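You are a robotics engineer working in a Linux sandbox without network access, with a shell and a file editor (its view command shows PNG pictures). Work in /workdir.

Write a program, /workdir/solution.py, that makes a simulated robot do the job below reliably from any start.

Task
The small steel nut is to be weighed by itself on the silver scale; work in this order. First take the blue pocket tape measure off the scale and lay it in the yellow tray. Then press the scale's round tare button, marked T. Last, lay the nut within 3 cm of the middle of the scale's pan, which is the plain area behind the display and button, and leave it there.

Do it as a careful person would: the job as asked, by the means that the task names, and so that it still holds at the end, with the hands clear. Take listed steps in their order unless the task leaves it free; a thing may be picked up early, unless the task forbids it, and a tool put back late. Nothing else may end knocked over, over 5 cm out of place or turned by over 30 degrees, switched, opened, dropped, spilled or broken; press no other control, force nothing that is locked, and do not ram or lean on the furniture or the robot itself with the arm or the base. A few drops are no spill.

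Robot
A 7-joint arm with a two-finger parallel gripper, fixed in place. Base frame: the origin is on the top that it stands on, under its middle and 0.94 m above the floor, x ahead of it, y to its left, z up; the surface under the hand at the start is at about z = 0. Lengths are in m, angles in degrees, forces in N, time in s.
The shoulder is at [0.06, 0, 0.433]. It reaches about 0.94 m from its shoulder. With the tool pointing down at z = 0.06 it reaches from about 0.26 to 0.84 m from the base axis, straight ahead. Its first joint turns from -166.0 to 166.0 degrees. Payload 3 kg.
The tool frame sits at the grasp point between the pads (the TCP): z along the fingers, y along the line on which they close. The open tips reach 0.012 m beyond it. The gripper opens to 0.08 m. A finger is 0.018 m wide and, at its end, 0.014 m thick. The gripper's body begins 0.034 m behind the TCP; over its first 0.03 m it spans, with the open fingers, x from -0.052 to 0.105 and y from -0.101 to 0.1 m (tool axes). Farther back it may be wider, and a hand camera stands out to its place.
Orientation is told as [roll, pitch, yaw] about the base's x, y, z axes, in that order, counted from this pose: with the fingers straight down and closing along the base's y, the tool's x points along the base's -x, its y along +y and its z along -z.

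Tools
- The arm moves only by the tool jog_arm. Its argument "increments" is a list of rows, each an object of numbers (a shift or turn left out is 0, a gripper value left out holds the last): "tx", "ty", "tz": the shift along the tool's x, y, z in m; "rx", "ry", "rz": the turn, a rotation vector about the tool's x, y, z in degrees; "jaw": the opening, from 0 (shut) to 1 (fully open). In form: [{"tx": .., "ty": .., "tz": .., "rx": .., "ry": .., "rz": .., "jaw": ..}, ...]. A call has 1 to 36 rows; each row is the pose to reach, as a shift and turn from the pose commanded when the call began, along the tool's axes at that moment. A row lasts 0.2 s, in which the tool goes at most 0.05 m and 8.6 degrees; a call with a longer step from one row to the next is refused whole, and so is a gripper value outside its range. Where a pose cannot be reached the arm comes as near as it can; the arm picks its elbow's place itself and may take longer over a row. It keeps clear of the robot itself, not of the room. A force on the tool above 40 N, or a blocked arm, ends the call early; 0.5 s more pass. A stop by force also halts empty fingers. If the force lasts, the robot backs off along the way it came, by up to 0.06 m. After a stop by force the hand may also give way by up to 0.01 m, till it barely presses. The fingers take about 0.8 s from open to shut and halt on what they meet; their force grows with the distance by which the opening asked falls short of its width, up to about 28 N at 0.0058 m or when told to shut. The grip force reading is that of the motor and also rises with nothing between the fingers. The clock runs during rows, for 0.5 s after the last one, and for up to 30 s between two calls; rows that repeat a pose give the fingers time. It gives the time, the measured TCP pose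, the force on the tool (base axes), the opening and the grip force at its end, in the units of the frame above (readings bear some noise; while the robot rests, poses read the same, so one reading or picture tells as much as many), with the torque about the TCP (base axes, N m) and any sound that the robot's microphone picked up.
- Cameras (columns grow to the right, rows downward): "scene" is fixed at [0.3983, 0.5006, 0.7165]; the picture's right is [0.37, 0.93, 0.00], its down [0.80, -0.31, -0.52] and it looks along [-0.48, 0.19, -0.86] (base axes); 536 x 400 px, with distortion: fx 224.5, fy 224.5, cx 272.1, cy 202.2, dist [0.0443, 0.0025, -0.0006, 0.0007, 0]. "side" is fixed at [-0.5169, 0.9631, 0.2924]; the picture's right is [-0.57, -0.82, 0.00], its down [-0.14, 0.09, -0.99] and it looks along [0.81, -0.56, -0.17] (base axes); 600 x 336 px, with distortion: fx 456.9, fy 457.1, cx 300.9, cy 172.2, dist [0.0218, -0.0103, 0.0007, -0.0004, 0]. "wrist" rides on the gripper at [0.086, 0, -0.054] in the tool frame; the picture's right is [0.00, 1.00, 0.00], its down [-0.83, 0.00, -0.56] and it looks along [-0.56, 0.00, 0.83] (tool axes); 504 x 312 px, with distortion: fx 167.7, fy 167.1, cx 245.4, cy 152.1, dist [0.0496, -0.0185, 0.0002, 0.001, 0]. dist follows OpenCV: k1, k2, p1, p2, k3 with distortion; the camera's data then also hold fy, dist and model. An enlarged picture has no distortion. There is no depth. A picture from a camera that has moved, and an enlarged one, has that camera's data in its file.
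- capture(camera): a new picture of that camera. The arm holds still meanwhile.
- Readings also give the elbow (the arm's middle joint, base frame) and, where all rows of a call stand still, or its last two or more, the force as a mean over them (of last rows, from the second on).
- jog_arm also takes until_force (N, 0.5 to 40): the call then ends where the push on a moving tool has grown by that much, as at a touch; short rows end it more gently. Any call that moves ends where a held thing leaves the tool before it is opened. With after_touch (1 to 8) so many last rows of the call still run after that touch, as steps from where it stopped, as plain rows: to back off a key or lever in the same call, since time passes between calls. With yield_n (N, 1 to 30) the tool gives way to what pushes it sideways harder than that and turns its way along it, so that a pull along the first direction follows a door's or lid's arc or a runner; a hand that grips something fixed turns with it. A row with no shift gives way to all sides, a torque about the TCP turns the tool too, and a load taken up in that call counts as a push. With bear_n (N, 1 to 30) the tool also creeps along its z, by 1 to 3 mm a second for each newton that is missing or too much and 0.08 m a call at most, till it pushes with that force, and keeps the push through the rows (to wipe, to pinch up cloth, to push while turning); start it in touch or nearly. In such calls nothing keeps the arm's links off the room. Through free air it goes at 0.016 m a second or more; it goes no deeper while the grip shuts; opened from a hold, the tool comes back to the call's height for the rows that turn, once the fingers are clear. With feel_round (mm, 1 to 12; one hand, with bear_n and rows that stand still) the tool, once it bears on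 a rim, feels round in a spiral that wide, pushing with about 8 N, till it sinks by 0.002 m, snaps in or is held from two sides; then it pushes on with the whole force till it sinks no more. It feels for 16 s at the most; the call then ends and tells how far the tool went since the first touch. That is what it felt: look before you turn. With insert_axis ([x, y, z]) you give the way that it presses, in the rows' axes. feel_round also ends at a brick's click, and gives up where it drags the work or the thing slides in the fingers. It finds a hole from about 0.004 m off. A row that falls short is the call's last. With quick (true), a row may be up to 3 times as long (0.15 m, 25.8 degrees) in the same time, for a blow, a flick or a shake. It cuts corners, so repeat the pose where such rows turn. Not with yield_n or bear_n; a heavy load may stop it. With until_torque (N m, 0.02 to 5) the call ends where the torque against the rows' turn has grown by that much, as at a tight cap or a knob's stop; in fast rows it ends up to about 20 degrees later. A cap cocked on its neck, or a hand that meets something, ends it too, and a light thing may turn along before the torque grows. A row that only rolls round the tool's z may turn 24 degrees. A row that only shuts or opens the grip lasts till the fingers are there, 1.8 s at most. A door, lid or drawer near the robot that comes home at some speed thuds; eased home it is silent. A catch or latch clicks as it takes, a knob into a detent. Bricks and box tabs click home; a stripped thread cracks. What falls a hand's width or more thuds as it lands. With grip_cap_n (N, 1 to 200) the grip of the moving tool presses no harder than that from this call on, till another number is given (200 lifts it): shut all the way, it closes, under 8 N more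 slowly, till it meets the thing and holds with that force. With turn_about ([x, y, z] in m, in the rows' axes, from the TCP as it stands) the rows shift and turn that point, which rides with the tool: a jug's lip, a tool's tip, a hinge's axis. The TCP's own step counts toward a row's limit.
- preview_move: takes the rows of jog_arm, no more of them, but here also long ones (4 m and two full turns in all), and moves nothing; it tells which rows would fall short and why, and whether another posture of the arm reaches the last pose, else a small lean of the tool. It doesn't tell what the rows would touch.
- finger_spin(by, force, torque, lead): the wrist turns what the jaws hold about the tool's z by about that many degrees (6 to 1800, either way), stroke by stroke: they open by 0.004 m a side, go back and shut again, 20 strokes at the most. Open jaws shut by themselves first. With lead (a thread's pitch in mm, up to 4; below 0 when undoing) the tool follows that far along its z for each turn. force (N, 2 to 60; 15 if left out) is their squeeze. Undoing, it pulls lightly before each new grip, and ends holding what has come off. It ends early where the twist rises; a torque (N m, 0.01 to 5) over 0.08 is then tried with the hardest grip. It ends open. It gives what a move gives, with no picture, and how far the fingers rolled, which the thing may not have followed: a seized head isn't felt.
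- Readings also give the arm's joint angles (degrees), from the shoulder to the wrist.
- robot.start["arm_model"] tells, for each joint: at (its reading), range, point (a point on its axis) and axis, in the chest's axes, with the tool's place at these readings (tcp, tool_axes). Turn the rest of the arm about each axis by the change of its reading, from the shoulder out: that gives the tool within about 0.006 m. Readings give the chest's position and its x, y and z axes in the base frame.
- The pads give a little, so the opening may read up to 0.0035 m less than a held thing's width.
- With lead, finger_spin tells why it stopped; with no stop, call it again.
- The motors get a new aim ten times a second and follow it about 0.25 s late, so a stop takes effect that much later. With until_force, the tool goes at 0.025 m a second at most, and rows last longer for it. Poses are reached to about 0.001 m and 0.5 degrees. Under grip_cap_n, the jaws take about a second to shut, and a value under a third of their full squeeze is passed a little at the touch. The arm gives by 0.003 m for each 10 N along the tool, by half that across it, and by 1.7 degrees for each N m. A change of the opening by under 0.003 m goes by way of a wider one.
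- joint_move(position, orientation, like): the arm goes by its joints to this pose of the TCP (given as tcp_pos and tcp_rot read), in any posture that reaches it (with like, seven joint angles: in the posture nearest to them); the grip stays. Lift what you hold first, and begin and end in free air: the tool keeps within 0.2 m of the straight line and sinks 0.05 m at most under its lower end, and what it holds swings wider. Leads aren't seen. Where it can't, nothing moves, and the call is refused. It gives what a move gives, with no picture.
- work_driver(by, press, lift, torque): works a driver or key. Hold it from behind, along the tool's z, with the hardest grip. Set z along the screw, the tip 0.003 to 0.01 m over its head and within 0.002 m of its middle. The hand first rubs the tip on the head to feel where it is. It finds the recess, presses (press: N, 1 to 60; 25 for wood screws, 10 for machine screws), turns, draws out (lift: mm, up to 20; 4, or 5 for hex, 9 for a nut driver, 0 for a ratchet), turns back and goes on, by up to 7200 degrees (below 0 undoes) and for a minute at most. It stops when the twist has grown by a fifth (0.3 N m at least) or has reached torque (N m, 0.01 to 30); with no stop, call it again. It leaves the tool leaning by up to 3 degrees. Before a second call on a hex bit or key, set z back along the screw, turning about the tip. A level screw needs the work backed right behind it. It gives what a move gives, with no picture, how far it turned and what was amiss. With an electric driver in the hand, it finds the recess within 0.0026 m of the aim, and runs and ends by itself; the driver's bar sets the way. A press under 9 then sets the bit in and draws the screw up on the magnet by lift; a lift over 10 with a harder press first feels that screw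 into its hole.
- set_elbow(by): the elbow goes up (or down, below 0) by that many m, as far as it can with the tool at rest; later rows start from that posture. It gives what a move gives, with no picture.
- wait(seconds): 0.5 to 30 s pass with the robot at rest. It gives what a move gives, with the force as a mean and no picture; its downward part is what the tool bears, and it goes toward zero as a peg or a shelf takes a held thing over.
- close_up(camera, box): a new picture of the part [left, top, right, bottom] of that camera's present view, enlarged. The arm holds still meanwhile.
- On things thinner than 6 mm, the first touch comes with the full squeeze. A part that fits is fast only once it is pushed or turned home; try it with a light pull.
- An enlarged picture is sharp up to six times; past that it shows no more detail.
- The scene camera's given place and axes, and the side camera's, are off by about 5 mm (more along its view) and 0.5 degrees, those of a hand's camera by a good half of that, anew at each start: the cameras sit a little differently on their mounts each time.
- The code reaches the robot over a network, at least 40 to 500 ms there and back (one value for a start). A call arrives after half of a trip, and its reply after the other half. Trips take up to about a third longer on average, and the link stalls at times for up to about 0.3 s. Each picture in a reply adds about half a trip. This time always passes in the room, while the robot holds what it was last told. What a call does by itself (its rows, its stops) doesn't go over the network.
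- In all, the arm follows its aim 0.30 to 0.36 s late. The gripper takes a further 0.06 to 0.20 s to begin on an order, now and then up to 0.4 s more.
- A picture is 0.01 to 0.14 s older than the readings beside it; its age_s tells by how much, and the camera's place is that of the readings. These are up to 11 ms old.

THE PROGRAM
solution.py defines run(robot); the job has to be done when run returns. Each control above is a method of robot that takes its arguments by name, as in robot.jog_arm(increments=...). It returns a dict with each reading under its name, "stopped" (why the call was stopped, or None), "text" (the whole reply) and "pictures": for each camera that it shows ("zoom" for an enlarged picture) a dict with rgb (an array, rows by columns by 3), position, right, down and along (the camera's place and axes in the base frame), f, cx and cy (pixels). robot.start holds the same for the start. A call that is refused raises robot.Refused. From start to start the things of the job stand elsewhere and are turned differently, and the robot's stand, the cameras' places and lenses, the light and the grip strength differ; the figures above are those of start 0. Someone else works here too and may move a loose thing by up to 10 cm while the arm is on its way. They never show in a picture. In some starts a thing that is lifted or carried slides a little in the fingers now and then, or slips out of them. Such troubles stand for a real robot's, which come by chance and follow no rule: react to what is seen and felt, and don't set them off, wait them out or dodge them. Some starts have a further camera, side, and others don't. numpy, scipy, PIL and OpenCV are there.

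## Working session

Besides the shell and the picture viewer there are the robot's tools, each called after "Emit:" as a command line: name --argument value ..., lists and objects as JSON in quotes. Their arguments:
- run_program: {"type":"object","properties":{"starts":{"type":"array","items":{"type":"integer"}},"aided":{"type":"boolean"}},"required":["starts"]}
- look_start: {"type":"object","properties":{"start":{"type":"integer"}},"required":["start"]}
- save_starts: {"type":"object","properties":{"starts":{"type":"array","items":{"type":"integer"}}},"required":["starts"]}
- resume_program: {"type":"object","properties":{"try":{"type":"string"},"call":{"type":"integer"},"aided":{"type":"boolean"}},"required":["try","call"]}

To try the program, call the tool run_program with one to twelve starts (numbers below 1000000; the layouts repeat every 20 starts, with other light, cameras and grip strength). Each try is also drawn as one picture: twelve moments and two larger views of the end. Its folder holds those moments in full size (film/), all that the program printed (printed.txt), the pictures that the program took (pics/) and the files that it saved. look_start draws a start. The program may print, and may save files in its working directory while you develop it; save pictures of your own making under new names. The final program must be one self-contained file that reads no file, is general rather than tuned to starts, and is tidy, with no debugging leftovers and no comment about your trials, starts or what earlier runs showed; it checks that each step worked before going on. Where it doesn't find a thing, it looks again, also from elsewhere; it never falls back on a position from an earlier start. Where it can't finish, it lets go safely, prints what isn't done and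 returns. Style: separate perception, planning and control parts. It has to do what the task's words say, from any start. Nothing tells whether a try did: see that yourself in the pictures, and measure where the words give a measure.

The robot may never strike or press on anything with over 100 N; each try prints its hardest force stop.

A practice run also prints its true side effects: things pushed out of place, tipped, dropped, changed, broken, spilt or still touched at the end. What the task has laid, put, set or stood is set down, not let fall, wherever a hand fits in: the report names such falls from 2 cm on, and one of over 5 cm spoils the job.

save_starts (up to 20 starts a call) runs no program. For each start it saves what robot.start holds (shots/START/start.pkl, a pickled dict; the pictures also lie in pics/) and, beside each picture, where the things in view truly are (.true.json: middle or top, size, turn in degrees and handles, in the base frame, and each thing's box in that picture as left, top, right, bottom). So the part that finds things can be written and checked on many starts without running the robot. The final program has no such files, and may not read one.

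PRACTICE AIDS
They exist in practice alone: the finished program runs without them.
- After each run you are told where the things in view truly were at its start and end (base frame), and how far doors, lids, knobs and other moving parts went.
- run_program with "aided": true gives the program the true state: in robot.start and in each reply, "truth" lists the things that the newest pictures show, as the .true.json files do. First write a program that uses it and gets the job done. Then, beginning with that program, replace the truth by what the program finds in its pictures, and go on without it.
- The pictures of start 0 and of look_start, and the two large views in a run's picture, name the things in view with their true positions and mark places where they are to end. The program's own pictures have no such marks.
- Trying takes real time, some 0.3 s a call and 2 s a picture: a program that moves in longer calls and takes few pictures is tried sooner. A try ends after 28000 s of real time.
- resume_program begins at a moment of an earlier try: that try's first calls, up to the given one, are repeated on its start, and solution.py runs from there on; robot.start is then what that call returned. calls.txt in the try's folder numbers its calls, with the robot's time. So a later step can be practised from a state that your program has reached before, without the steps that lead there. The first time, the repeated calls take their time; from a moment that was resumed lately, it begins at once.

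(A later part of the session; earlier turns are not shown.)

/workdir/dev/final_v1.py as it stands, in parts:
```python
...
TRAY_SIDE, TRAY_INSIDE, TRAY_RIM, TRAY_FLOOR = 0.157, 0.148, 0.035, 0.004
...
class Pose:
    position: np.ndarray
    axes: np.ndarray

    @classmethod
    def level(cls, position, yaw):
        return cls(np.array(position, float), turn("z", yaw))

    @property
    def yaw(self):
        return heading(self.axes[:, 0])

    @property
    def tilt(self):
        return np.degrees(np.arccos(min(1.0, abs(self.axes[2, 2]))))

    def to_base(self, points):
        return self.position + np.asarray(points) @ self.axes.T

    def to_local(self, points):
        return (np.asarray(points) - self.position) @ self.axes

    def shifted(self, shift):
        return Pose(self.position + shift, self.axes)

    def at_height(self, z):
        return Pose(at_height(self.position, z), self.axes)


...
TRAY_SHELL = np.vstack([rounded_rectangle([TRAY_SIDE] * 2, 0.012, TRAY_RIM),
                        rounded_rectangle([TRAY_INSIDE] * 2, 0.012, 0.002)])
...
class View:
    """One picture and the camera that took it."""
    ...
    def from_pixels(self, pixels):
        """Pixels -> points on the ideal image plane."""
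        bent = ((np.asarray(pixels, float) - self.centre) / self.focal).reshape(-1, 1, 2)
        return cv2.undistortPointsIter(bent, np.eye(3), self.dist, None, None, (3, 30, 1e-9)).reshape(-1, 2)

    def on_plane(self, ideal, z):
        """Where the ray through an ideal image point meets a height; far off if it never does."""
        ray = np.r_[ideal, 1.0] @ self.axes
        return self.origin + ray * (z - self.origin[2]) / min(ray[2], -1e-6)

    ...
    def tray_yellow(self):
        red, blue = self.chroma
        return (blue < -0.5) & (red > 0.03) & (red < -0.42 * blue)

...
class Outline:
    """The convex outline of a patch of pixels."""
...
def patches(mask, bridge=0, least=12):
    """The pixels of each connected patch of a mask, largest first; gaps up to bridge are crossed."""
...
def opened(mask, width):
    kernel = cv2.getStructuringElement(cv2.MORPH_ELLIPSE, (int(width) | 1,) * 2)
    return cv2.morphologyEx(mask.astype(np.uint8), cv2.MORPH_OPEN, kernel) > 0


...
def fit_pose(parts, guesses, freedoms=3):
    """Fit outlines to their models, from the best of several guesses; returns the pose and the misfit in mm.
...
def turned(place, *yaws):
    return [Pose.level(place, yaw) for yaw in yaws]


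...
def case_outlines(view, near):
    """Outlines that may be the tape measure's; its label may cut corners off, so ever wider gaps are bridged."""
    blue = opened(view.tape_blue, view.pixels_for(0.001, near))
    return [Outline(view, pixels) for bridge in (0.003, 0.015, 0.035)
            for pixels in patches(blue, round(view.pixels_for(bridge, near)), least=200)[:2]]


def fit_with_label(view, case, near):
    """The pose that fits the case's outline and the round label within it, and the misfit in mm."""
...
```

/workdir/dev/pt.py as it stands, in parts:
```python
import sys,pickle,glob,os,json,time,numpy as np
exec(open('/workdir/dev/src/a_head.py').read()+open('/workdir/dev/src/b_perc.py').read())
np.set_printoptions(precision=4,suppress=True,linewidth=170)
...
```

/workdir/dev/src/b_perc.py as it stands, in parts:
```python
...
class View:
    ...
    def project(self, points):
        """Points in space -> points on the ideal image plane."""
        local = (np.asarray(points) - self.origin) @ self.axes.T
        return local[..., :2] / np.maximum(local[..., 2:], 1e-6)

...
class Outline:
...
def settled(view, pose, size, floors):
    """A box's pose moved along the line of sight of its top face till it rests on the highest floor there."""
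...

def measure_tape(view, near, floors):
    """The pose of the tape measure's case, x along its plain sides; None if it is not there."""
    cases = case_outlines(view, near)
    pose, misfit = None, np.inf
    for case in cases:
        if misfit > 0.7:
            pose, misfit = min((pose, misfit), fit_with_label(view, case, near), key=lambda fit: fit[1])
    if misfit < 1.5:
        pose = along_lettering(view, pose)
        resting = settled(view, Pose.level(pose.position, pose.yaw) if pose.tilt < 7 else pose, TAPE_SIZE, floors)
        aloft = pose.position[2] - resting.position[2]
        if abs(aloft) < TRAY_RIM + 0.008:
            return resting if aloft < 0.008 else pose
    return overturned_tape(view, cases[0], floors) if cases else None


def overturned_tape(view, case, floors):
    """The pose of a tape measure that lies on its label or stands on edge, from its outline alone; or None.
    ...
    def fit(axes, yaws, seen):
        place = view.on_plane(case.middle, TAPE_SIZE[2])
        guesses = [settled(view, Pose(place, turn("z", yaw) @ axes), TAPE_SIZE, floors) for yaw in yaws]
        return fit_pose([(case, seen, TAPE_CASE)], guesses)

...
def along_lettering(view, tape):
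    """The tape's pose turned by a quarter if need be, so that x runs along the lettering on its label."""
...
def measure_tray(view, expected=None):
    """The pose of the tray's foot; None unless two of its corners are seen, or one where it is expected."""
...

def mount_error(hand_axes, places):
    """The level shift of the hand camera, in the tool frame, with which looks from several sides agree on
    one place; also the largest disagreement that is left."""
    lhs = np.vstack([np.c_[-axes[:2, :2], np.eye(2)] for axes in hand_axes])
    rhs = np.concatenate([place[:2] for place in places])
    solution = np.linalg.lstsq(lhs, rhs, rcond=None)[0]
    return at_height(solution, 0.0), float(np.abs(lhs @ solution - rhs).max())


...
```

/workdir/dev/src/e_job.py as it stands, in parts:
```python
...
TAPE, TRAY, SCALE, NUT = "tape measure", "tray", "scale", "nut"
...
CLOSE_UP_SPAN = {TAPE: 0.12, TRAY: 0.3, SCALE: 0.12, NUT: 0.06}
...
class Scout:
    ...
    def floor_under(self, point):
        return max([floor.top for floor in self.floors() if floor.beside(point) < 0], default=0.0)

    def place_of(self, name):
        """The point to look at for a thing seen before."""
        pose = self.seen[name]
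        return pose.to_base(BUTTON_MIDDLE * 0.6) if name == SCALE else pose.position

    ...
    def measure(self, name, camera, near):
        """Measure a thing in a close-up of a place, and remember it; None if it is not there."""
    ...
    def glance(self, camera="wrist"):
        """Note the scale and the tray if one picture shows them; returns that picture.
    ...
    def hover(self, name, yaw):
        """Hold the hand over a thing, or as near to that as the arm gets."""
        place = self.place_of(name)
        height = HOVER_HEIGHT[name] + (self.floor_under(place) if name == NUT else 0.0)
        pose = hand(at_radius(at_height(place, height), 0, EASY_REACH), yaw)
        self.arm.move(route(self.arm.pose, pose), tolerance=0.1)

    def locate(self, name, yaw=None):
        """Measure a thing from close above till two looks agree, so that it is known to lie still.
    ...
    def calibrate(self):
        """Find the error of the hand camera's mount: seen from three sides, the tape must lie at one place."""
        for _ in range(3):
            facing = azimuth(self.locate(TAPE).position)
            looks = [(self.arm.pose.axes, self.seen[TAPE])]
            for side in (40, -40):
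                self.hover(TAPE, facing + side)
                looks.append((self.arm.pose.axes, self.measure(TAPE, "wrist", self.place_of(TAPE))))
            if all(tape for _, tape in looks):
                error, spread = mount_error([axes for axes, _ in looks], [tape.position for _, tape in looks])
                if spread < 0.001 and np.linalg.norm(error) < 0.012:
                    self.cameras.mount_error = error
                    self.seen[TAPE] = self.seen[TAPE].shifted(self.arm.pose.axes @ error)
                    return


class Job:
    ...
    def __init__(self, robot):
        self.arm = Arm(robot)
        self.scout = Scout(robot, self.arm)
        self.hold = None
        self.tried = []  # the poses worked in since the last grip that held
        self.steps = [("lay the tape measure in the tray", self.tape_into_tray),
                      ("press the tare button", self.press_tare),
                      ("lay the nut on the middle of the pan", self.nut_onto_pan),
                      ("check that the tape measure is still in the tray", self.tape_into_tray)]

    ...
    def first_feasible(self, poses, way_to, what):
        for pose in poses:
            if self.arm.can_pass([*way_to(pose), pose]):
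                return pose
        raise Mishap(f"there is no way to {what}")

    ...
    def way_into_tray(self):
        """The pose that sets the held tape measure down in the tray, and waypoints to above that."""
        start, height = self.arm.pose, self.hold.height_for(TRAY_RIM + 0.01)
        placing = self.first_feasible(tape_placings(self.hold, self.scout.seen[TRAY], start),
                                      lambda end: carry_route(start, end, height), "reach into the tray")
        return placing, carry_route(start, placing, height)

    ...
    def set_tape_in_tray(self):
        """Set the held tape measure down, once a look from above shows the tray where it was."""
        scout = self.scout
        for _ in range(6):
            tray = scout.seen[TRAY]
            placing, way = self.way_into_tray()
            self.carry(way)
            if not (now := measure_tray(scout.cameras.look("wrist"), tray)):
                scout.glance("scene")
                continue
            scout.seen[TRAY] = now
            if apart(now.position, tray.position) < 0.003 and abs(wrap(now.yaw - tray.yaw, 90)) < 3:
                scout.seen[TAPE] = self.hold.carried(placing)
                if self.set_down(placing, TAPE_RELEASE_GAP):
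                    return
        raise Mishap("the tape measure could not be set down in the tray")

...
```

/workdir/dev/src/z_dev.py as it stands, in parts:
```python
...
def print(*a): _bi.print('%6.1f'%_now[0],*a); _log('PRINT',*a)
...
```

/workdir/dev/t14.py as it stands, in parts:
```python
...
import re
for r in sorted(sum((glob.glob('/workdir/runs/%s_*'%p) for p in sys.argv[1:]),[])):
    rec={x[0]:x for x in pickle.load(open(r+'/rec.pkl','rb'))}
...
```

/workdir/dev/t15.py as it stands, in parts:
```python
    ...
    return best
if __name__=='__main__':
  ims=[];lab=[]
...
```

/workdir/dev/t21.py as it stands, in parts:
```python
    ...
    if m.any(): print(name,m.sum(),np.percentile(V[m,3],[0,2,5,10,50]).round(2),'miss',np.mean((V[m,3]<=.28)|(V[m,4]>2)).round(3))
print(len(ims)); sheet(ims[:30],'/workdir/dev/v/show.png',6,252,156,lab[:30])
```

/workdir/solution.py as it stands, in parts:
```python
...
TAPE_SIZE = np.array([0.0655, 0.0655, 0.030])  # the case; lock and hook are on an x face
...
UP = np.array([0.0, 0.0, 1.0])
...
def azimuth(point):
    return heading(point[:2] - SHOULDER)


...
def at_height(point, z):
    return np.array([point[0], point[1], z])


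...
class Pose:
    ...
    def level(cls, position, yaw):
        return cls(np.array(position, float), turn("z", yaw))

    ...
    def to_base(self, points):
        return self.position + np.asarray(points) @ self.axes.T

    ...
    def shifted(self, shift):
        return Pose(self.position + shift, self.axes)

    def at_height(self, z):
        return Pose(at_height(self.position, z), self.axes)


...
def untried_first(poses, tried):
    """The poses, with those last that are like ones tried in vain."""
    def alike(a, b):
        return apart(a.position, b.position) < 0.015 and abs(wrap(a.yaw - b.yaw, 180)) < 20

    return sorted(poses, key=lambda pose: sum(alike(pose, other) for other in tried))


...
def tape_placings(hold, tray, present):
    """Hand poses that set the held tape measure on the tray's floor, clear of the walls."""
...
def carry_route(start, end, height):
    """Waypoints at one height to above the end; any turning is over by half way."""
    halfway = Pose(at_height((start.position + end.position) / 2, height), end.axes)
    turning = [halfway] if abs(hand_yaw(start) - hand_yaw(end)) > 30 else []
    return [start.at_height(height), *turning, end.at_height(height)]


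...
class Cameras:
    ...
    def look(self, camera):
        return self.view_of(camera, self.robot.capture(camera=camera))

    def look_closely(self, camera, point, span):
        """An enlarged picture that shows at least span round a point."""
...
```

```bash
cd /workdir && nproc && cat > dev/t27.py <<'EOF'
import sys, json, numpy as np, cv2, glob, os
from PIL import Image
from multiprocessing import Pool
sys.path.insert(0,'/workdir/dev')
from final_v1 import *
np.set_printoptions(precision=1,suppress=True,linewidth=220)
def load(f):
    j=json.load(open(f)); j['rgb']=np.array(Image.open(f[:-5]+'.png').convert('RGB')); return j
def one(d):
    cv2.setNumThreads(1)
    al=[]; tz=[]; 
    for f in sorted(glob.glob(d+'/pics/*zoom.json'))[:16]:
        j=json.load(open(f))
        if not (0.17<j['position'][2]<0.18): continue
        v=View(load(f)); near=v.on_plane(v.from_pixels(v.size/2)[0],0.033)
        cs=case_outlines(v,near)
        if not cs: continue
        p,m=min((fit_with_label(v,c,near) for c in cs[::2]),key=lambda e:e[1])
        if p is not None and m<0.7 and p.tilt<7: al.append((p.position[2]-0.033)*1000)
        if len(al)>=4: break
    for f in sorted(glob.glob(d+'/pics/*wrist.json')):
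        j=json.load(open(f))
        if not (0.10<j['position'][2]<0.13): continue
        v=View(load(f))
        if v.tray_yellow.mean()<0.15: continue
        o=Outline(v,patches(opened(v.tray_yellow,3),bridge=5,least=80)[0])
        rim=np.float32([v.on_plane(i,TRAY_RIM)[:2] for i in v.from_pixels(o.hull)])
        mid,size,yaw=cv2.minAreaRect(rim)
        p,m=fit_pose([(o,TRAY_SHELL)],turned([*mid,0],yaw,yaw+30,yaw+60),freedoms=4)
        tz.append((p.position[2]*1000,m,o.cut.mean())); break
    return d,al,tz
if __name__=='__main__':
    ds=[d for k in ('025','026','027','022','023') for d in sorted(glob.glob('runs/%s_*'%k))]
    A=[]
    with Pool(4) as P:
        for d,al,tz in P.imap(one,ds):
            print(d,np.array(al),np.array(tz),flush=True)
            if al and tz: A.append((np.mean(al),tz[0][0]))
    A=np.array(A); print('n',len(A),'tape mean/sd',A[:,0].mean(),A[:,0].std(),'diff',np.median(A[:,0]-A[:,1]),(A[:,0]-A[:,1]).std())
EOF
OMP_NUM_THREADS=1 timeout 550 python3 dev/t27.py
```

```text
2
runs/025_start300 [3.5 4.3 3.7 3.9] [[3.9 0.  0.7]]
runs/025_start301 [-5.9 -4.6 -5.6 -5.5] [[-10.1   6.4   0. ]]
runs/025_start302 [-5.5 -4.3 -5.5 -5.8] [[-5.2  3.3  0. ]]
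runs/025_start303 [-3.6 -2.3 -3.4 -3.6] [[-3.6  2.4  0.3]]
runs/025_start304 [1.7 1.7 2.4 1.8] [[1.8 2.4 0.3]]
runs/025_start305 [1.3 1.9 1.1 1. ] [[1.1 2.5 0.2]]
runs/025_start306 [5.8 5.7 6.7 5.9] [[5.7 2.2 0.3]]
runs/025_start307 [2.4 2.6 3.5 2.2] [[2.1 2.5 0.1]]
runs/025_start308 [1.1 2.5 0.9 1. ] [[1.6 0.  0.7]]
runs/025_start309 [1.8 2.1 3.2 2.1] [[1.7 0.  0.7]]
runs/025_start310 [2.  3.1 2.3 2.1] [[2.  0.  0.7]]
runs/025_start311 [-0.2  0.7  1.5  0.7] [[0.6 2.4 0.3]]
runs/026_start1000 [1.1 0.9 2.1 0.8] [[-3.7  5.5  0.6]]
runs/026_start1001 [-2.9 -3.1 -1.6 -2.9] [[-3.3  2.3  0.1]]
runs/026_start1012 [2.  3.2 2.2 2.3] [[2.3 2.3 0.3]]
runs/026_start1013 [0.4 0.3 1.6 0.1] [[-0.1  2.3  0.3]]
runs/026_start1014 [ 0.3  1.2 -0.   0.4] [[0.2 2.2 0.3]]
runs/026_start1015 [5.1 6.  4.5 5. ] [[7.1 0.  0.7]]
runs/026_start1016 [2.5 3.5 2.7 2.5] [[2.2 0.  0.6]]
runs/026_start1017 [-1.4 -1.  -1.8 -1.5] [[-1.3  0.   0.6]]
runs/026_start1018 [-0.7  0.1 -0.7 -0.9] [[-1.   2.5  0.3]]
runs/026_start1019 [1.6 2.7 2.1 1.9] [[72.5  0.   0.8]]
runs/027_start1002 [-0.1  0.9  0.7 -0. ] [[-0.4  3.   0. ]]
runs/027_start1003 [-8.5 -7.4 -8.2 -8.1] []
runs/027_start1004 [3.5 4.4 3.9 3.4] [[3.8 2.4 0.3]]
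runs/027_start1005 [-2.8 -2.8 -1.8 -2.9] [[-2.8  0.1  0.6]]
runs/027_start1006 [6.7 8.1 6.6 7.2] [[6.3 2.1 0.3]]
runs/027_start1007 [-1.  -0.3 -1.7 -1.2] [[-1.1  0.   0.7]]
runs/027_start1008 [5.6 5.6 6.5 5.2] [[44.3  0.   0.8]]
runs/027_start1009 [-0.7  0.2 -0.7 -0.7] [[-0.8  2.3  0.2]]
runs/027_start1010 [-2.5 -1.2 -2.3 -2.8] [[-2.7  0.   0.6]]
runs/027_start1011 [1.5 2.5 1.7 1.4] [[1.2 2.3 0.3]]
runs/022_start177 [1.9 2.8 1.6 1.7] [[-1.9  2.9  0.6]]
runs/022_start178 [0.9 0.8 2.2 0.7] []
runs/022_start179 [-2.1 -0.9 -2.  -2.3] []
runs/022_start180 [-5.4 -5.2 -4.3 -5.2] [[-9.5  2.6  0.6]]
runs/022_start182 [-1.3 -0.5 -0.8 -1.2] [[-2.3  0.   0.7]]
runs/022_start183 [1.7 2.6 1.6 1.2] [[1.6 2.3 0.3]]
runs/023_start179 [-2.3 -0.8 -2.3 -2.1] []
runs/023_start182 [-1.3 -0.3 -1.  -1.2] []
runs/023_start185 [-3.1 -2.1 -3.3 -3.1] [[-2.9  3.1  0. ]]
runs/023_start186 [-2.7 -2.8 -1.6 -2.8] [[64.4  0.   0.7]]
runs/023_start187 [3.  3.9 3.  2.9] [[3.1 4.3 0.4]]
runs/023_start188 [3.3 4.3 2.6 3.4] []
runs/023_start189 [1.3 1.4 2.5 1.3] []
runs/023_start190 [-0.9  0.5 -0.3 -1.1] [[-1.6  0.2  0.6]]
n 39 tape mean/sd 0.6794508589742413 3.01623256352629 diff 0.2887796220083877 16.355013455817495
```

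```bash
cd /workdir && cat dev/build.sh && cp -r dev/src dev/src_v1 && python3 - <<'EOF'
def sub(path, old, new):
    s=open(path).read(); assert s.count(old)==1,(path,old[:50],s.count(old)); open(path,'w').write(s.replace(old,new))
P='dev/src/b_perc.py'; J='dev/src/e_job.py'
sub(P,'''def measure_tape(view, near, floors):
    """The pose of the tape measure's case, x along its plain sides; None if it is not there."""
    cases = case_outlines(view, near)
    pose, misfit = None, np.inf
    for case in cases:
        if misfit > 0.7:
            pose, misfit = min((pose, misfit), fit_with_label(view, case, near), key=lambda fit: fit[1])
    if misfit < 1.5:
        pose = along_lettering(view, pose)
        resting = settled(view, Pose.level(pose.position, pose.yaw) if pose.tilt < 7 else pose, TAPE_SIZE, floors)
        aloft = pose.position[2] - resting.position[2]
        if abs(aloft) < TRAY_RIM + 0.008:
            return resting if aloft < 0.008 else pose
    return overturned_tape(view, cases[0], floors) if cases else None
''','''def labelled_tape(view, near):
    """The pose of a tape measure that shows its label, as far off as its size tells; or None."""
    pose, misfit = None, np.inf
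    for case in case_outlines(view, near):
        if misfit > 0.7:
            pose, misfit = min((pose, misfit), fit_with_label(view, case, near), key=lambda fit: fit[1])
    return along_lettering(view, pose) if misfit < 1.5 else None


def measure_tape(view, near, floors):
    """The pose of the tape measure's case, x along its plain sides; None if it is not there."""
    if pose := labelled_tape(view, near):
        resting = settled(view, Pose.level(pose.position, pose.yaw) if pose.tilt < 7 else pose, TAPE_SIZE, floors)
        aloft = pose.position[2] - resting.position[2]
        if abs(aloft) < TRAY_RIM + 0.008:
            return resting if aloft < 0.008 else pose
    cases = case_outlines(view, near)
    return overturned_tape(view, cases[0], floors) if cases else None
''')
sub(P,'''def mount_error(hand_axes, places):
    """The level shift of the hand camera, in the tool frame, with which looks from several sides agree on
    one place; also the largest disagreement that is left."""
    lhs = np.vstack([np.c_[-axes[:2, :2], np.eye(2)] for axes in hand_axes])
    rhs = np.concatenate([place[:2] for place in places])
    solution = np.linalg.lstsq(lhs, rhs, rcond=None)[0]
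    return at_height(solution, 0.0), float(np.abs(lhs @ solution - rhs).max())
''','''def mount_error(hands, views, tapes, floor):
    """The shift of the hand camera, in the tool frame, with which looks from several sides show the tape measure
    at one place and lying on its floor; also the largest disagreement that is left. The hands point straight down."""
    labels = [tape.to_base(UP * TAPE_SIZE / 2) for tape in tapes]
    height = np.mean(labels, 0)[2]
    lhs = np.vstack([np.c_[-pose.axes[:2, :2], np.eye(2)] for pose in hands])
    rhs = np.concatenate([view.on_plane(view.project(label), height)[:2] for view, label in zip(views, labels)])
    solution = np.linalg.lstsq(lhs, rhs, rcond=None)[0]
    return at_height(solution, height - floor - TAPE_SIZE[2]), float(np.abs(lhs @ solution - rhs).max())
''')
sub(J,'''        """Find the error of the hand camera's mount: seen from three sides, the tape must lie at one place."""
        for _ in range(3):
            facing = azimuth(self.locate(TAPE).position)
            looks = [(self.arm.pose.axes, self.seen[TAPE])]
            for side in (40, -40):
                self.hover(TAPE, facing + side)
                looks.append((self.arm.pose.axes, self.measure(TAPE, "wrist", self.place_of(TAPE))))
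            if all(tape for _, tape in looks):
                error, spread = mount_error([axes for axes, _ in looks], [tape.position for _, tape in looks])
                if spread < 0.001 and np.linalg.norm(error) < 0.012:
                    self.cameras.mount_error = error
                    self.seen[TAPE] = self.seen[TAPE].shifted(self.arm.pose.axes @ error)
                    return
''','''        """Find the error of the hand camera's mount by looking at the tape measure from three sides."""
        for _ in range(3):
            place = self.locate(TAPE).position
            hands, views = [], []
            for side in (40, -40, 0):
                self.hover(TAPE, azimuth(place) + side)
                hands.append(self.arm.pose)
                views.append(self.cameras.look_closely("wrist", place, CLOSE_UP_SPAN[TAPE]))
            tapes = [labelled_tape(view, place) for view in views]
            if all(tape and tape.tilt < 7 for tape in tapes):
                error, spread = mount_error(hands, views, tapes, self.floor_under(place))
                if spread < 0.001 and np.linalg.norm(error) < 0.014:
                    self.cameras.mount_error = error
                    return
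''')
sub(J,'''        placing = self.first_feasible(tape_placings(self.hold, self.scout.seen[TRAY], start),
                                      lambda end: carry_route(start, end, height), "reach into the tray")
''','''        placings = untried_first(tape_placings(self.hold, self.scout.seen[TRAY], start), self.tried)
        placing = self.first_feasible(placings, lambda end: carry_route(start, end, height), "reach into the tray")
''')
sub(J,'''        """Set the held tape measure down, once a look from above shows the tray where it was."""
''','''        """Set the held tape measure down, once a look from above, from one side or another, confirms the tray."""
''')
sub(J,'''            if not (now := measure_tray(scout.cameras.look("wrist"), tray)):
                scout.glance("scene")
''','''            if not (now := measure_tray(scout.cameras.look("wrist"), tray)):
                self.tried.append(placing)
                scout.glance("scene")
''')
sub(J,'''self.tried = []  # the poses worked in since the last grip that held''','''self.tried = []  # the poses tried since the last grip that held''')
EOF
dev/build.sh && awk 'length>120' dev/src/[a-e]*.py; python3 -c "import ast;ast.parse(open('solution.py').read())"
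```

```text
#!/bin/bash
cd /workdir/dev/src
cat a_head.py b_perc.py c_plan.py d_ctrl.py e_job.py > ../final.py
if [ "$1" = final ]; then cp ../final.py /workdir/solution.py
elif [ "$1" = stress ]; then cat ../final.py z_dev.py z_stress.py > /workdir/solution.py
else cat ../final.py z_dev.py > /workdir/solution.py; fi
python -m py_compile /workdir/solution.py && wc -l ../final.py; rm -rf /workdir/__pycache__
1347 ../final.py
```

Emit:
run_program --starts '[1006,1003,1008,1015,301,1014]' --aided true

```text
start 1006: the program ran to its end; ended at 174 s after 101 calls; force stops 0; side effects: none; picture: runs/028_start1006/film.png
truly, at the start (base frame, m): pocket tape measure middle [0.405, 0.679, 0.034], turned -135.0 degrees; yellow to test tray top [0.036, 0.459, 0.002], turned -21.0 degrees; parts scale tare button middle [0.296, 0.715, 0.019], slid to -0.0 (shut 0.0, open 0.002); nut middle [0.233, 0.658, 0.004], turned -135.0 degrees; parts scale pan top [0.408, 0.68, 0.018], turned -135.0 degrees; yellow tray middle [0.036, 0.459, 0.018], turned -21.0 degrees
truly, at the end (base frame, m): pocket tape measure middle [0.028, 0.457, 0.02], turned -135.0 degrees; yellow to test tray top [0.036, 0.459, 0.002], turned -21.0 degrees; parts scale tare button middle [0.296, 0.715, 0.019], slid to -0.0 (shut 0.0, open 0.002); nut middle [0.41, 0.681, 0.022], turned -117.0 degrees; parts scale pan top [0.408, 0.68, 0.018], turned -135.0 degrees; yellow tray middle [0.036, 0.459, 0.018], turned -21.0 degrees; work glove middle [0.414, 0.465, 0.011]
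truly, parts that move: parts scale tare button slides from 0 (shut) to 2 (open) mm: -0 at the start, -0 to 2 on the way, -0 at the end; laptop lid turns from 0 (shut) to 125 (open) degrees: 96 at the start, 96 to 96 on the way, 96 at the end
 165.5 Done: the tape measure is in the tray, the scale is tared, and the nut lies on its pan.
 173.3 calls 101 pics 40 previews 6 real 243 cpu 8

start 1003: the program ran to its end; ended at 145 s after 103 calls; force stops 0; side effects: none; picture: runs/028_start1003/film.png
truly, at the start (base frame, m): pocket tape measure middle [0.405, 0.608, 0.034], turned -135.0 degrees; yellow to test tray top [0.159, 0.292, 0.002], turned 79.0 degrees; parts scale tare button middle [0.296, 0.644, 0.019], slid to -0.0 (shut 0.0, open 0.002); nut middle [0.233, 0.587, 0.004], turned -135.0 degrees; parts scale pan top [0.408, 0.61, 0.018], turned -135.0 degrees; paper towel roll middle [0.445, 0.169, 0.105], turned -135.0 degrees; long cardboard box middle [0.612, 0.103, 0.068], turned -143.0 degrees; laptop lead middle [0.628, 0.286, 0.005]; work glove middle [0.414, 0.395, 0.011]; right monitor screen middle [0.776, 0.057, 0.402], turned to 2.9 degrees (shut -4.0, open 14.0); laptop power supply middle [0.325, -0.014, 0.014], turned -135.0 degrees; right monitor middle [0.79, 0.038, 0.172], turned -142.0 degrees; yellow tray middle [0.159, 0.292, 0.018], turned 79.0 degrees
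truly, at the end (base frame, m): pocket tape measure middle [0.157, 0.289, 0.02], turned -167.0 degrees; yellow to test tray top [0.159, 0.292, 0.002], turned 79.0 degrees; parts scale tare button middle [0.296, 0.644, 0.019], slid to -0.0 (shut 0.0, open 0.002); nut middle [0.41, 0.61, 0.022], turned -121.0 degrees; parts scale pan top [0.408, 0.61, 0.018], turned -135.0 degrees; yellow tray middle [0.159, 0.292, 0.018], turned 79.0 degrees; paper towel roll middle [0.445, 0.169, 0.105], turned -135.0 degrees; work glove middle [0.414, 0.395, 0.011]; laptop power supply middle [0.325, -0.014, 0.014], turned -135.0 degrees
truly, parts that move: parts scale tare button slides from 0 (shut) to 2 (open) mm: -0 at the start, -0 to 2 on the way, -0 at the end; right monitor screen turns from -4 (shut) to 14 (open) degrees: 2.9 at the start, 2.9 to 2.9 on the way, 2.9 at the end; laptop lid turns from 0 (shut) to 125 (open) degrees: 96 at the start, 96 to 96 on the way, 96 at the end
 138.7 Done: the tape measure is in the tray, the scale is tared, and the nut lies on its pan.
 145.0 calls 103 pics 37 previews 11 real 219 cpu 7

start 1008: the program ran to its end; ended at 161 s after 107 calls; force stops 0; side effects: none; picture: runs/028_start1008/film.png
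truly, at the start (base frame, m): pocket tape measure middle [0.37, 0.714, 0.034], turned -135.0 degrees; yellow to test tray top [0.163, 0.348, 0.002], turned -114.0 degrees; parts scale tare button middle [0.261, 0.75, 0.019], slid to -0.0 (shut 0.0, open 0.002); nut middle [0.198, 0.693, 0.004], turned -135.0 degrees; parts scale pan top [0.373, 0.716, 0.018], turned -135.0 degrees; yellow tray middle [0.163, 0.348, 0.018], turned -114.0 degrees; work glove middle [0.378, 0.501, 0.011]; paper towel roll middle [0.41, 0.275, 0.105], turned -135.0 degrees
truly, at the end (base frame, m): pocket tape measure middle [0.159, 0.344, 0.02], turned -135.0 degrees; yellow to test tray top [0.163, 0.348, 0.002], turned -114.0 degrees; parts scale tare button middle [0.261, 0.75, 0.019], slid to -0.0 (shut 0.0, open 0.002); nut middle [0.374, 0.714, 0.022], turned -174.0 degrees; parts scale pan top [0.373, 0.716, 0.018], turned -135.0 degrees; yellow tray middle [0.163, 0.348, 0.018], turned -114.0 degrees; paper towel roll middle [0.41, 0.275, 0.105], turned -135.0 degrees; work glove middle [0.378, 0.501, 0.011]; laptop power supply middle [0.29, 0.092, 0.014], turned -135.0 degrees
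truly, parts that move: parts scale tare button slides from 0 (shut) to 2 (open) mm: -0 at the start, -0 to 2 on the way, -0 at the end; laptop lid turns from 0 (shut) to 125 (open) degrees: 96 at the start, 96 to 96 on the way, 96 at the end
 155.8 Done: the tape measure is in the tray, the scale is tared, and the nut lies on its pan.
 161.3 calls 107 pics 42 previews 9 real 206 cpu 9

start 1015: the program ran to its end; ended at 156 s after 101 calls; force stops 0; side effects: none; picture: runs/028_start1015/film.png
truly, at the start (base frame, m): pocket tape measure middle [0.37, 0.573, 0.034], turned -135.0 degrees; yellow to test tray top [0.081, 0.465, 0.002], turned -63.0 degrees; parts scale tare button middle [0.261, 0.609, 0.019], slid to -0.0 (shut 0.0, open 0.002); nut middle [0.198, 0.552, 0.004], turned -135.0 degrees; parts scale pan top [0.373, 0.574, 0.018], turned -135.0 degrees; yellow tray middle [0.081, 0.465, 0.018], turned -63.0 degrees
truly, at the end (base frame, m): pocket tape measure middle [0.072, 0.464, 0.02], turned -135.0 degrees; yellow to test tray top [0.081, 0.465, 0.002], turned -63.0 degrees; parts scale tare button middle [0.261, 0.609, 0.019], slid to -0.0 (shut 0.0, open 0.002); nut middle [0.373, 0.574, 0.022], turned -178.0 degrees; parts scale pan top [0.373, 0.574, 0.018], turned -135.0 degrees; yellow tray middle [0.081, 0.465, 0.018], turned -63.0 degrees; parts scale middle [0.36, 0.587, 0.009], turned -135.0 degrees; work glove middle [0.378, 0.359, 0.011]
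truly, parts that move: parts scale tare button slides from 0 (shut) to 2 (open) mm: -0 at the start, -0 to 2 on the way, -0 at the end; laptop lid turns from 0 (shut) to 125 (open) degrees: 96 at the start, 96 to 96 on the way, 96 at the end
 149.8 Done: the tape measure is in the tray, the scale is tared, and the nut lies on its pan.
 155.5 calls 101 pics 41 previews 6 real 196 cpu 8

start 301: the program ran to its end; ended at 142 s after 98 calls; force stops 0; side effects: none; picture: runs/028_start301/film.png
truly, at the start (base frame, m): pocket tape measure middle [0.441, 0.643, 0.034], turned -135.0 degrees; yellow to test tray top [0.189, 0.259, 0.002], turned -171.0 degrees; parts scale tare button middle [0.331, 0.68, 0.019], slid to -0.0 (shut 0.0, open 0.002); nut middle [0.269, 0.622, 0.004], turned -135.0 degrees; parts scale pan top [0.444, 0.645, 0.018], turned -135.0 degrees; paper towel roll middle [0.481, 0.204, 0.105], turned -135.0 degrees; long cardboard box middle [0.647, 0.138, 0.068], turned -143.0 degrees; laptop power supply middle [0.361, 0.021, 0.014], turned -135.0 degrees; right monitor screen middle [0.811, 0.093, 0.402], turned to 2.9 degrees (shut -4.0, open 14.0); work glove middle [0.449, 0.43, 0.011]; laptop lead middle [0.664, 0.322, 0.005]; yellow tray middle [0.189, 0.259, 0.018], turned -171.0 degrees; pack of surface wipes middle [0.385, -0.145, 0.027], turned -131.0 degrees; fuse carton middle [0.53, -0.247, 0.208], turned -140.0 degrees; right monitor middle [0.826, 0.073, 0.172], turned -142.0 degrees
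truly, at the end (base frame, m): pocket tape measure middle [0.185, 0.261, 0.02], turned -175.0 degrees; yellow to test tray top [0.189, 0.259, 0.002], turned -171.0 degrees; parts scale tare button middle [0.331, 0.68, 0.019], slid to -0.0 (shut 0.0, open 0.002); nut middle [0.442, 0.642, 0.022], turned -121.0 degrees; parts scale pan top [0.444, 0.645, 0.018], turned -135.0 degrees; yellow tray middle [0.189, 0.259, 0.018], turned -171.0 degrees; paper towel roll middle [0.481, 0.204, 0.105], turned -135.0 degrees; laptop power supply middle [0.361, 0.021, 0.014], turned -135.0 degrees; work glove middle [0.449, 0.43, 0.011]
truly, parts that move: parts scale tare button slides from 0 (shut) to 2 (open) mm: -0 at the start, -0 to 2 on the way, -0 at the end; right monitor screen turns from -4 (shut) to 14 (open) degrees: 2.9 at the start, 2.9 to 2.9 on the way, 2.9 at the end; pull-out desk tray slides from 0 (shut) to 250 (open) mm: 0 at the start, 0 to 0 on the way, 0 at the end; laptop lid turns from 0 (shut) to 125 (open) degrees: 96 at the start, 96 to 96 on the way, 96 at the end
 134.8 Done: the tape measure is in the tray, the scale is tared, and the nut lies on its pan.
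 142.0 calls 98 pics 36 previews 9 real 217 cpu 6

start 1014: the program ran to its end; ended at 156 s after 95 calls; force stops 0; side effects: none; picture: runs/028_start1014/film.png
truly, at the start (base frame, m): pocket tape measure middle [0.667, 0.193, 0.034], turned 180.0 degrees; yellow to test tray top [0.179, 0.277, 0.002], turned -73.0 degrees; parts scale tare button middle [0.615, 0.296, 0.019], slid to -0.0 (shut 0.0, open 0.002); nut middle [0.53, 0.3, 0.004], turned 180.0 degrees; parts scale pan top [0.67, 0.192, 0.018], turned 180.0 degrees; work glove middle [0.522, 0.036, 0.011]; paper towel roll middle [0.384, -0.146, 0.105], turned 180.0 degrees; parts scale middle [0.67, 0.21, 0.009], turned 180.0 degrees; laptop lead middle [0.596, -0.192, 0.005]; laptop lid middle [0.913, 0.059, 0.159], turned to 96.0 degrees (shut 0.0, open 125.0); long cardboard box middle [0.455, -0.31, 0.068], turned 172.0 degrees
truly, at the end (base frame, m): pocket tape measure middle [0.175, 0.279, 0.02], turned 180.0 degrees; yellow to test tray top [0.179, 0.277, 0.002], turned -73.0 degrees; parts scale tare button middle [0.615, 0.296, 0.019], slid to -0.0 (shut 0.0, open 0.002); nut middle [0.667, 0.193, 0.022], turned 138.0 degrees; parts scale pan top [0.67, 0.192, 0.018], turned 180.0 degrees; yellow tray middle [0.179, 0.277, 0.018], turned -73.0 degrees
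truly, parts that move: parts scale tare button slides from 0 (shut) to 2 (open) mm: -0 at the start, -0 to 2 on the way, -0 at the end; laptop lid turns from 0 (shut) to 125 (open) degrees: 96 at the start, 96 to 96 on the way, 96 at the end
 148.2 Done: the tape measure is in the tray, the scale is tared, and the nut lies on its pan.
 155.4 calls 95 pics 35 previews 7 real 232 cpu 6
```

```bash
cd /workdir && for s in 1006 1003 1008 1015 301 1014; do echo "== $s"; grep -E 'mount_error|measure_(tape|tray|scale|nut) \[|measure_sag' runs/028_start$s/log.txt | sed -n '/mount_error/,$p' | sed -E 's/ +/ /g; s/\[[^]]*\] yaw [-0-9.]+ tilt//; s/truetilt.*//' | cut -c1-110 | awk '{printf "%s |", $0} NR%3==0{print ""}'; echo; done
```

```text
== 1006
 34.4 mount_error (array([-0.0041, -0.004 , 0.0071]), 6.531265409603915e-05) | 38.6 measure_tape  0.0 err [-1.9 0.8 -1. ] 0.8  | 41.0 measure_tape  0.0 err [-1.9 1. -1. ] 1.1  |
 41.0 measure_scale  0.0 err [-0.7 1.3 -0. ] 1.7  | 45.3 measure_tape  0.0 err [-1.7 1. -1. ] 0.7  | 48.6 measure_tape  0.0 err [-2.1 0.6 -1. ] 2.1  |
 56.6 measure_tray  0.0 err [-16.7 4.2 -2. ] -2.0  | 56.6 measure_sag 0.000625425459634045 | 65.0 measure_sag 0.000700455447033066 |
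 70.9 measure_tray  0.0 err [-1.6 -2.9 -2. ] -0.1  | 86.7 measure_tape  0.0 err [-1.6 0.3 -1. ] 2.6  | 86.7 measure_tray  0.0 err [-0.3 -3.8 -2. ] 0.0  |
 92.1 measure_scale  0.0 err [ 3.6 0.5 -0. ] 0.3  | 94.4 measure_scale  0.0 err [ 0.2 0.5 -0. ] 1.2  | 97.2 measure_scale  0.0 err [ 1.1 0.5 -0. ] 1.2  |
 100.7 measure_scale  0.0 err [ 1.1 -1.5 0. ] 1.7  | 115.2 measure_scale  0.0 err [ 0.7 0.4 -0. ] 1.2  | 120.2 measure_nut  0.0 err [2.2 0.4 0. ] 1.3  |
 122.6 measure_nut  0.0 err [ 2.6 -0. 0. ] 2.1  | 126.3 measure_nut  0.0 err [ 2.1 -0.3 0. ] 1.1  | 129.4 measure_nut  0.0 err [ 2.8 -0.2 -0. ] 0.4  |
 144.9 measure_scale  0.0 err [-11.1 -5.1 0. ] 8.4  | 156.6 measure_nut  0.0 err [ 2.8 -1.1 -0. ] 4.3  | 159.7 measure_scale  0.0 err [ 0.8 0.4 -0. ] 1.2  |
 165.5 measure_tape  0.0 err [-2. 0.5 -1. ] 2.5  | 165.5 measure_tray  0.0 err [ 0.1 -3.3 -2. ] -0.1  |
== 1003
 23.8 mount_error (array([ 0.0064, -0.0016, -0.008 ]), 0.0002517233562620014) | 27.1 measure_tape  0.0 err [-3.4 2.7 -1. ] 0.8  | 27.1 measure_scale  0.0 err [1.4 4.1 0. ] 0.6  |
 29.9 measure_tape  0.0 err [-3.6 2.7 -1. ] 0.7  | 32.5 measure_tape  0.0 err [-4.3 2.3 -1. ] 1.9  | 40.3 measure_scale  0.0 err [-2.4 3. 0. ] -1.7  |
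 40.3 measure_tray  0.0 err [ 8.4 -4.1 -2. ] 1.1  | 40.3 measure_sag 0.003473042625772596 | 47.2 measure_sag 0.001233651209932081 |
 52.1 measure_tray  0.0 err [-2.2 -0.4 -2. ] 0.8  | 54.9 measure_tray  0.0 err [-2.4 0.3 -2. ] 0.8  | 68.9 measure_tape  0.0 err [-3.9 2.1 -1. ] 4.3  |
 68.9 measure_tray  0.0 err [-3.4 -1.3 -2. ] 0.6  | 73.6 measure_scale  0.0 err [ 2.6 2.9 -0. ] 0.2  | 75.4 measure_scale  0.0 err [-0.3 3. -0. ] 1.3  |
 77.3 measure_scale  0.0 err [-0.2 3.1 -0. ] 1.3  | 80.2 measure_scale  0.0 err [2.4 2.1 0. ] 0.5  | 93.2 measure_scale  0.0 err [ 0.3 3.1 -0. ] 1.2  |
 97.0 measure_nut  0.0 err [1. 1.7 0. ] 2.3  | 99.9 measure_nut  0.0 err [0.9 1.5 0. ] 1.7  | 104.3 measure_nut  0.0 err [0.9 1.5 0. ] 1.6  |
 120.7 measure_scale  0.0 err [-1.4 2.9 0. ] 2.4  | 131.2 measure_nut  0.0 err [ 1.8 0.8 -0. ] 3.0  | 133.7 measure_scale  0.0 err [ 0.6 3. -0. ] 0.9  |
 138.7 measure_tape  0.0 err [-3.8 2.1 -1. ] 3.8  | 138.7 measure_tray  0.0 err [-3.4 -1.4 -2. ] 0.6  |
== 1008
 33.1 mount_error (array([ 0.0002, -0.0008, 0.0059]), 0.00015253564179212864) | 36.8 measure_tape  0.0 err [-2.8 2.4 -1. ] 0.1  | 38.9 measure_tape  0.0 err [-3. 2.4 -1. ] -0.2  |
 38.9 measure_scale  0.0 err [-0.6 3.7 -0. ] 1.8  | 43.0 measure_tape  0.0 err [-2.8 2.4 -1. ] 0.4  | 45.9 measure_tape  0.0 err [-3.2 1.9 -1. ] 0.7  |
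 53.6 measure_sag 0.00018727450978991284 | 61.6 measure_sag 0.0012467435417075207 | 66.5 measure_tray  0.0 err [ 4.1 0.3 -2. ] 0.1  |
 69.0 measure_tray  0.0 err [ 4.2 -0. -2. ] 0.2  | 83.3 measure_tape  0.0 err [-3.1 2.2 -1. ] 2.4  | 83.3 measure_tray  0.0 err [ 3.8 1.8 -2. ] -0.2  |
 88.2 measure_scale  0.0 err [ 4.1 2.8 -0. ] -0.2  | 90.3 measure_scale  0.0 err [ 3.6 2.9 -0. ] -0.2  | 92.6 measure_scale  0.0 err [ 4. 2.8 -0. ] -0.7  |
 95.5 measure_scale  0.0 err [3.7 2.2 0. ] 0.4  | 109.8 measure_scale  0.0 err [ 3.8 2.6 -0. ] -0.1  | 114.1 measure_nut  0.0 err [1.4 1.5 0. ] 1.3  |
 116.1 measure_nut  0.0 err [1.4 1.6 0. ] 1.6  | 119.4 measure_nut  0.0 err [1.2 2. 0. ] 1.1  | 122.1 measure_nut  0.0 err [1.4 1.8 0. ] -0.9  |
 136.6 measure_scale  0.0 err [-10.6 -2.1 0. ] 7.9  | 147.4 measure_nut  0.0 err [-0.5 1.4 -0. ] 3.2  | 150.2 measure_scale  0.0 err [ 4.5 2.7 -0. ] -0.6  |
 155.8 measure_tape  0.0 err [-3.1 2.5 -1. ] 0.3  | 155.8 measure_tray  0.0 err [ 3.8 2. -2. ] -0.2  |
== 1015
 32.7 mount_error (array([ 0. , -0.0017, 0.0053]), 0.00011414359213879344) | 36.3 measure_tape  0.0 err [-3. -1. -1.] 0.7  | 38.5 measure_tape  0.0 err [-2.9 -1. -1. ] 0.4  |
 38.5 measure_scale  0.0 err [-0.3 -1.5 -0. ] 0.9  | 42.3 measure_tape  0.0 err [-2.9 -1. -1. ] 0.1  | 45.3 measure_tape  0.0 err [-3.2 -1. -1. ] 1.4  |
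 53.3 measure_tray  0.0 err [-1.8 -2.1 -2. ] 1.5  | 53.3 measure_sag 0.001530285930212233 | 59.6 measure_sag 0.0015097774700955496 |
 64.4 measure_tray  0.0 err [-1.5 -3.5 -2. ] 0.2  | 78.3 measure_tape  0.0 err [-2.5 -1.4 -1. ] 1.3  | 78.3 measure_tray  0.0 err [ 0.3 -2.6 -2. ] 0.2  |
 82.7 measure_scale  0.0 err [ 3.1 -1.2 -0. ] -0.3  | 84.8 measure_scale  0.0 err [ 0.4 -1.2 -0. ] 0.9  | 87.2 measure_scale  0.0 err [ 0.6 -1.3 0. ] 0.6  |
 90.4 measure_scale  0.0 err [-4.9 -3.8 0. ] 3.9  | 104.3 measure_scale  0.0 err [-0. -1.2 -0. ] 1.0  | 108.7 measure_nut  0.0 err [ 1.4 -1.9 0. ] 0.4  |
 110.7 measure_nut  0.0 err [ 1.3 -1.7 0. ] 0.9  | 114.0 measure_nut  0.0 err [ 1.3 -1.2 0. ] -0.7  | 116.9 measure_nut  0.0 err [ 0.6 -1.3 -0. ] -2.2  |
 131.3 measure_scale  0.0 err [-2.8 -1.6 0. ] 2.1  | 142.3 measure_nut  0.0 err [ 2.4 -0.8 -0. ] 2.4  | 145.1 measure_scale  0.0 err [-0.3 -1. -0. ] 1.2  |
 149.8 measure_tape  0.0 err [-2.6 -1. -1. ] 1.9  | 149.8 measure_tray  0.0 err [ 0.4 -2.6 -2. ] -0.0  |
== 301
 23.8 mount_error (array([ 0.0057, -0.0009, -0.0053]), 0.00014752078904578525) | 27.2 measure_tape  0.0 err [-5.3 1.5 -1. ] 0.3  | 27.2 measure_scale  0.0 err [-1.9 2.5 -0. ] 0.8  |
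 30.1 measure_tape  0.0 err [-5.3 1.7 -1. ] 0.1  | 32.8 measure_tape  0.0 err [-5.7 1.4 -1. ] 1.0  | 40.2 measure_tray  0.0 err [-2.3 -0.5 -2. ] -1.0  |
 40.2 measure_sag 0.0019768899109996116 | 48.2 measure_sag 0.0019982621772816206 | 53.1 measure_tray  0.0 err [-0.2 0.4 -2. ] -0.2  |
 67.0 measure_tape  0.0 err [-5.5 -0.3 -1. ] 3.5  | 67.0 measure_tray  0.0 err [-2. 1.3 -2. ] -0.4  | 71.8 measure_scale  0.0 err [1.2 1.7 0. ] -0.0  |
 73.5 measure_scale  0.0 err [1.2 2. 0. ] -0.2  | 75.4 measure_scale  0.0 err [ 2.5 1.7 -0. ] -1.4  | 78.4 measure_scale  0.0 err [1.3 1.1 0. ] 0.3  |
 91.4 measure_scale  0.0 err [ 2.7 2. -0. ] -1.6  | 95.2 measure_nut  0.0 err [-1.2 0.3 0. ] -0.2  | 96.9 measure_nut  0.0 err [-1.2 0.3 0. ] 1.1  |
 99.8 measure_nut  0.0 err [-0.9 0.3 0. ] 0.8  | 102.3 measure_nut  0.0 err [-1.2 0.6 0. ] 1.4  | 116.4 measure_scale  0.0 err [-4.4 1.5 0. ] 2.7  |
 126.9 measure_nut  0.0 err [-1. 0.7 -0. ] 2.2  | 129.4 measure_scale  0.0 err [ 1.3 1.9 -0. ] -0.4  | 134.8 measure_tape  0.0 err [-5.3 -0.1 -1. ] 3.3  |
 134.8 measure_tray  0.0 err [-1.9 1.5 -2. ] -0.4  |
== 1014
 25.3 mount_error (array([-0.0025, -0.0028, 0.0006]), 9.121630666719671e-05) | 28.9 measure_tape  0.0 err [-3.7 -0.9 -1. ] -0.0  | 31.0 measure_tape  0.0 err [-3.9 -0.8 -1. ] -0.1  |
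 31.0 measure_scale  0.0 err [-2.3 -0.1 -0. ] 1.1  | 35.0 measure_tape  0.0 err [-3.8 -1. -1. ] -0.5  | 38.0 measure_tape  0.0 err [-4.2 -1. -1. ] 0.1  |
 45.6 measure_tray  0.0 err [ 2.4 6.3 -2. ] -0.2  | 45.6 measure_sag 0.0012496248460710652 | 54.7 measure_sag 0.0016733345557925841 |
 60.0 measure_tray  0.0 err [-1.9 -0.4 -2. ] -0.2  | 62.6 measure_tray  0.0 err [-2.2 -0.9 -2. ] 0.1  | 77.5 measure_tape  0.0 err [-3.7 -1.4 -1. ] 2.1  |
 77.5 measure_tray  0.0 err [-0.4 0.5 -2. ] -0.1  | 82.9 measure_scale  0.0 err [ 0.7 -0.4 -0. ] 0.4  | 85.3 measure_scale  0.0 err [ 3.6 -0.6 -0. ] -0.7  |
 88.6 measure_scale  0.0 err [ 3.2 -0.7 0. ] -0.3  | 102.6 measure_scale  0.0 err [ 1.7 -0.4 0. ] 0.1  | 107.1 measure_nut  0.0 err [ 0.3 -1.8 0. ] 0.6  |
 110.7 measure_nut  0.0 err [ 0.1 -1. 0. ] -0.3  | 113.5 measure_nut  0.0 err [-0.5 -0.6 -0. ] -2.9  | 128.3 measure_scale  0.0 err [-5.2 -0.8 0. ] 2.6  |
 139.3 measure_nut  0.0 err [ 1.3 -1.8 -0. ] 2.3  | 142.3 measure_scale  0.0 err [ 0.8 -0.5 -0. ] 0.3  | 148.2 measure_tape  0.0 err [-3.8 -1.5 -1. ] 2.3  |
 148.2 measure_tray  0.0 err [-0.1 0.5 -2. ] 0.2  |
```

```bash
cd /workdir && python3 - <<'EOF'
import re,glob,numpy as np
np.set_printoptions(precision=1,suppress=True)
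for pat in ('runs/025_*','runs/028_*'):
    for d in sorted(glob.glob(pat)):
        t=open(d+'/log.txt').read(); t=t[t.find('mount_error'):]
        out=[]
        for k in ('measure_nut','measure_scale','measure_tray'):
            e=[np.array(m.split(),float)[:2] for m in re.findall(k+r' \[.*?err \[([^]]*)\]',t)]
            out.append('%s %.1f'%(k[8:],np.median(np.linalg.norm(e,axis=1))))
        print(d,*out)
EOF
```

```text
runs/025_start300 nut 1.9 scale 1.9 tray 5.6
runs/025_start301 nut 1.7 scale 1.6 tray 5.5
runs/025_start302 nut 1.0 scale 2.2 tray 5.4
runs/025_start303 nut 1.7 scale 2.2 tray 1.8
runs/025_start304 nut 2.5 scale 4.4 tray 6.3
runs/025_start305 nut 2.1 scale 3.2 tray 5.7
runs/025_start306 nut 1.1 scale 3.8 tray 5.8
runs/025_start307 nut 2.0 scale 2.9 tray 5.2
runs/025_start308 nut 1.7 scale 4.3 tray 4.1
runs/025_start309 nut 1.1 scale 3.2 tray 4.3
runs/025_start310 nut 0.9 scale 2.3 tray 4.1
runs/025_start311 nut 1.2 scale 2.2 tray 2.1
runs/028_start1003 nut 1.9 scale 3.2 tray 3.6
runs/028_start1006 nut 2.6 scale 1.3 tray 3.6
runs/028_start1008 nut 2.1 scale 4.8 tray 4.2
runs/028_start1014 nut 1.4 scale 2.3 tray 1.9
runs/028_start1015 nut 2.1 scale 1.5 tray 2.7
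runs/028_start301 nut 1.2 scale 2.7 tray 2.4
```

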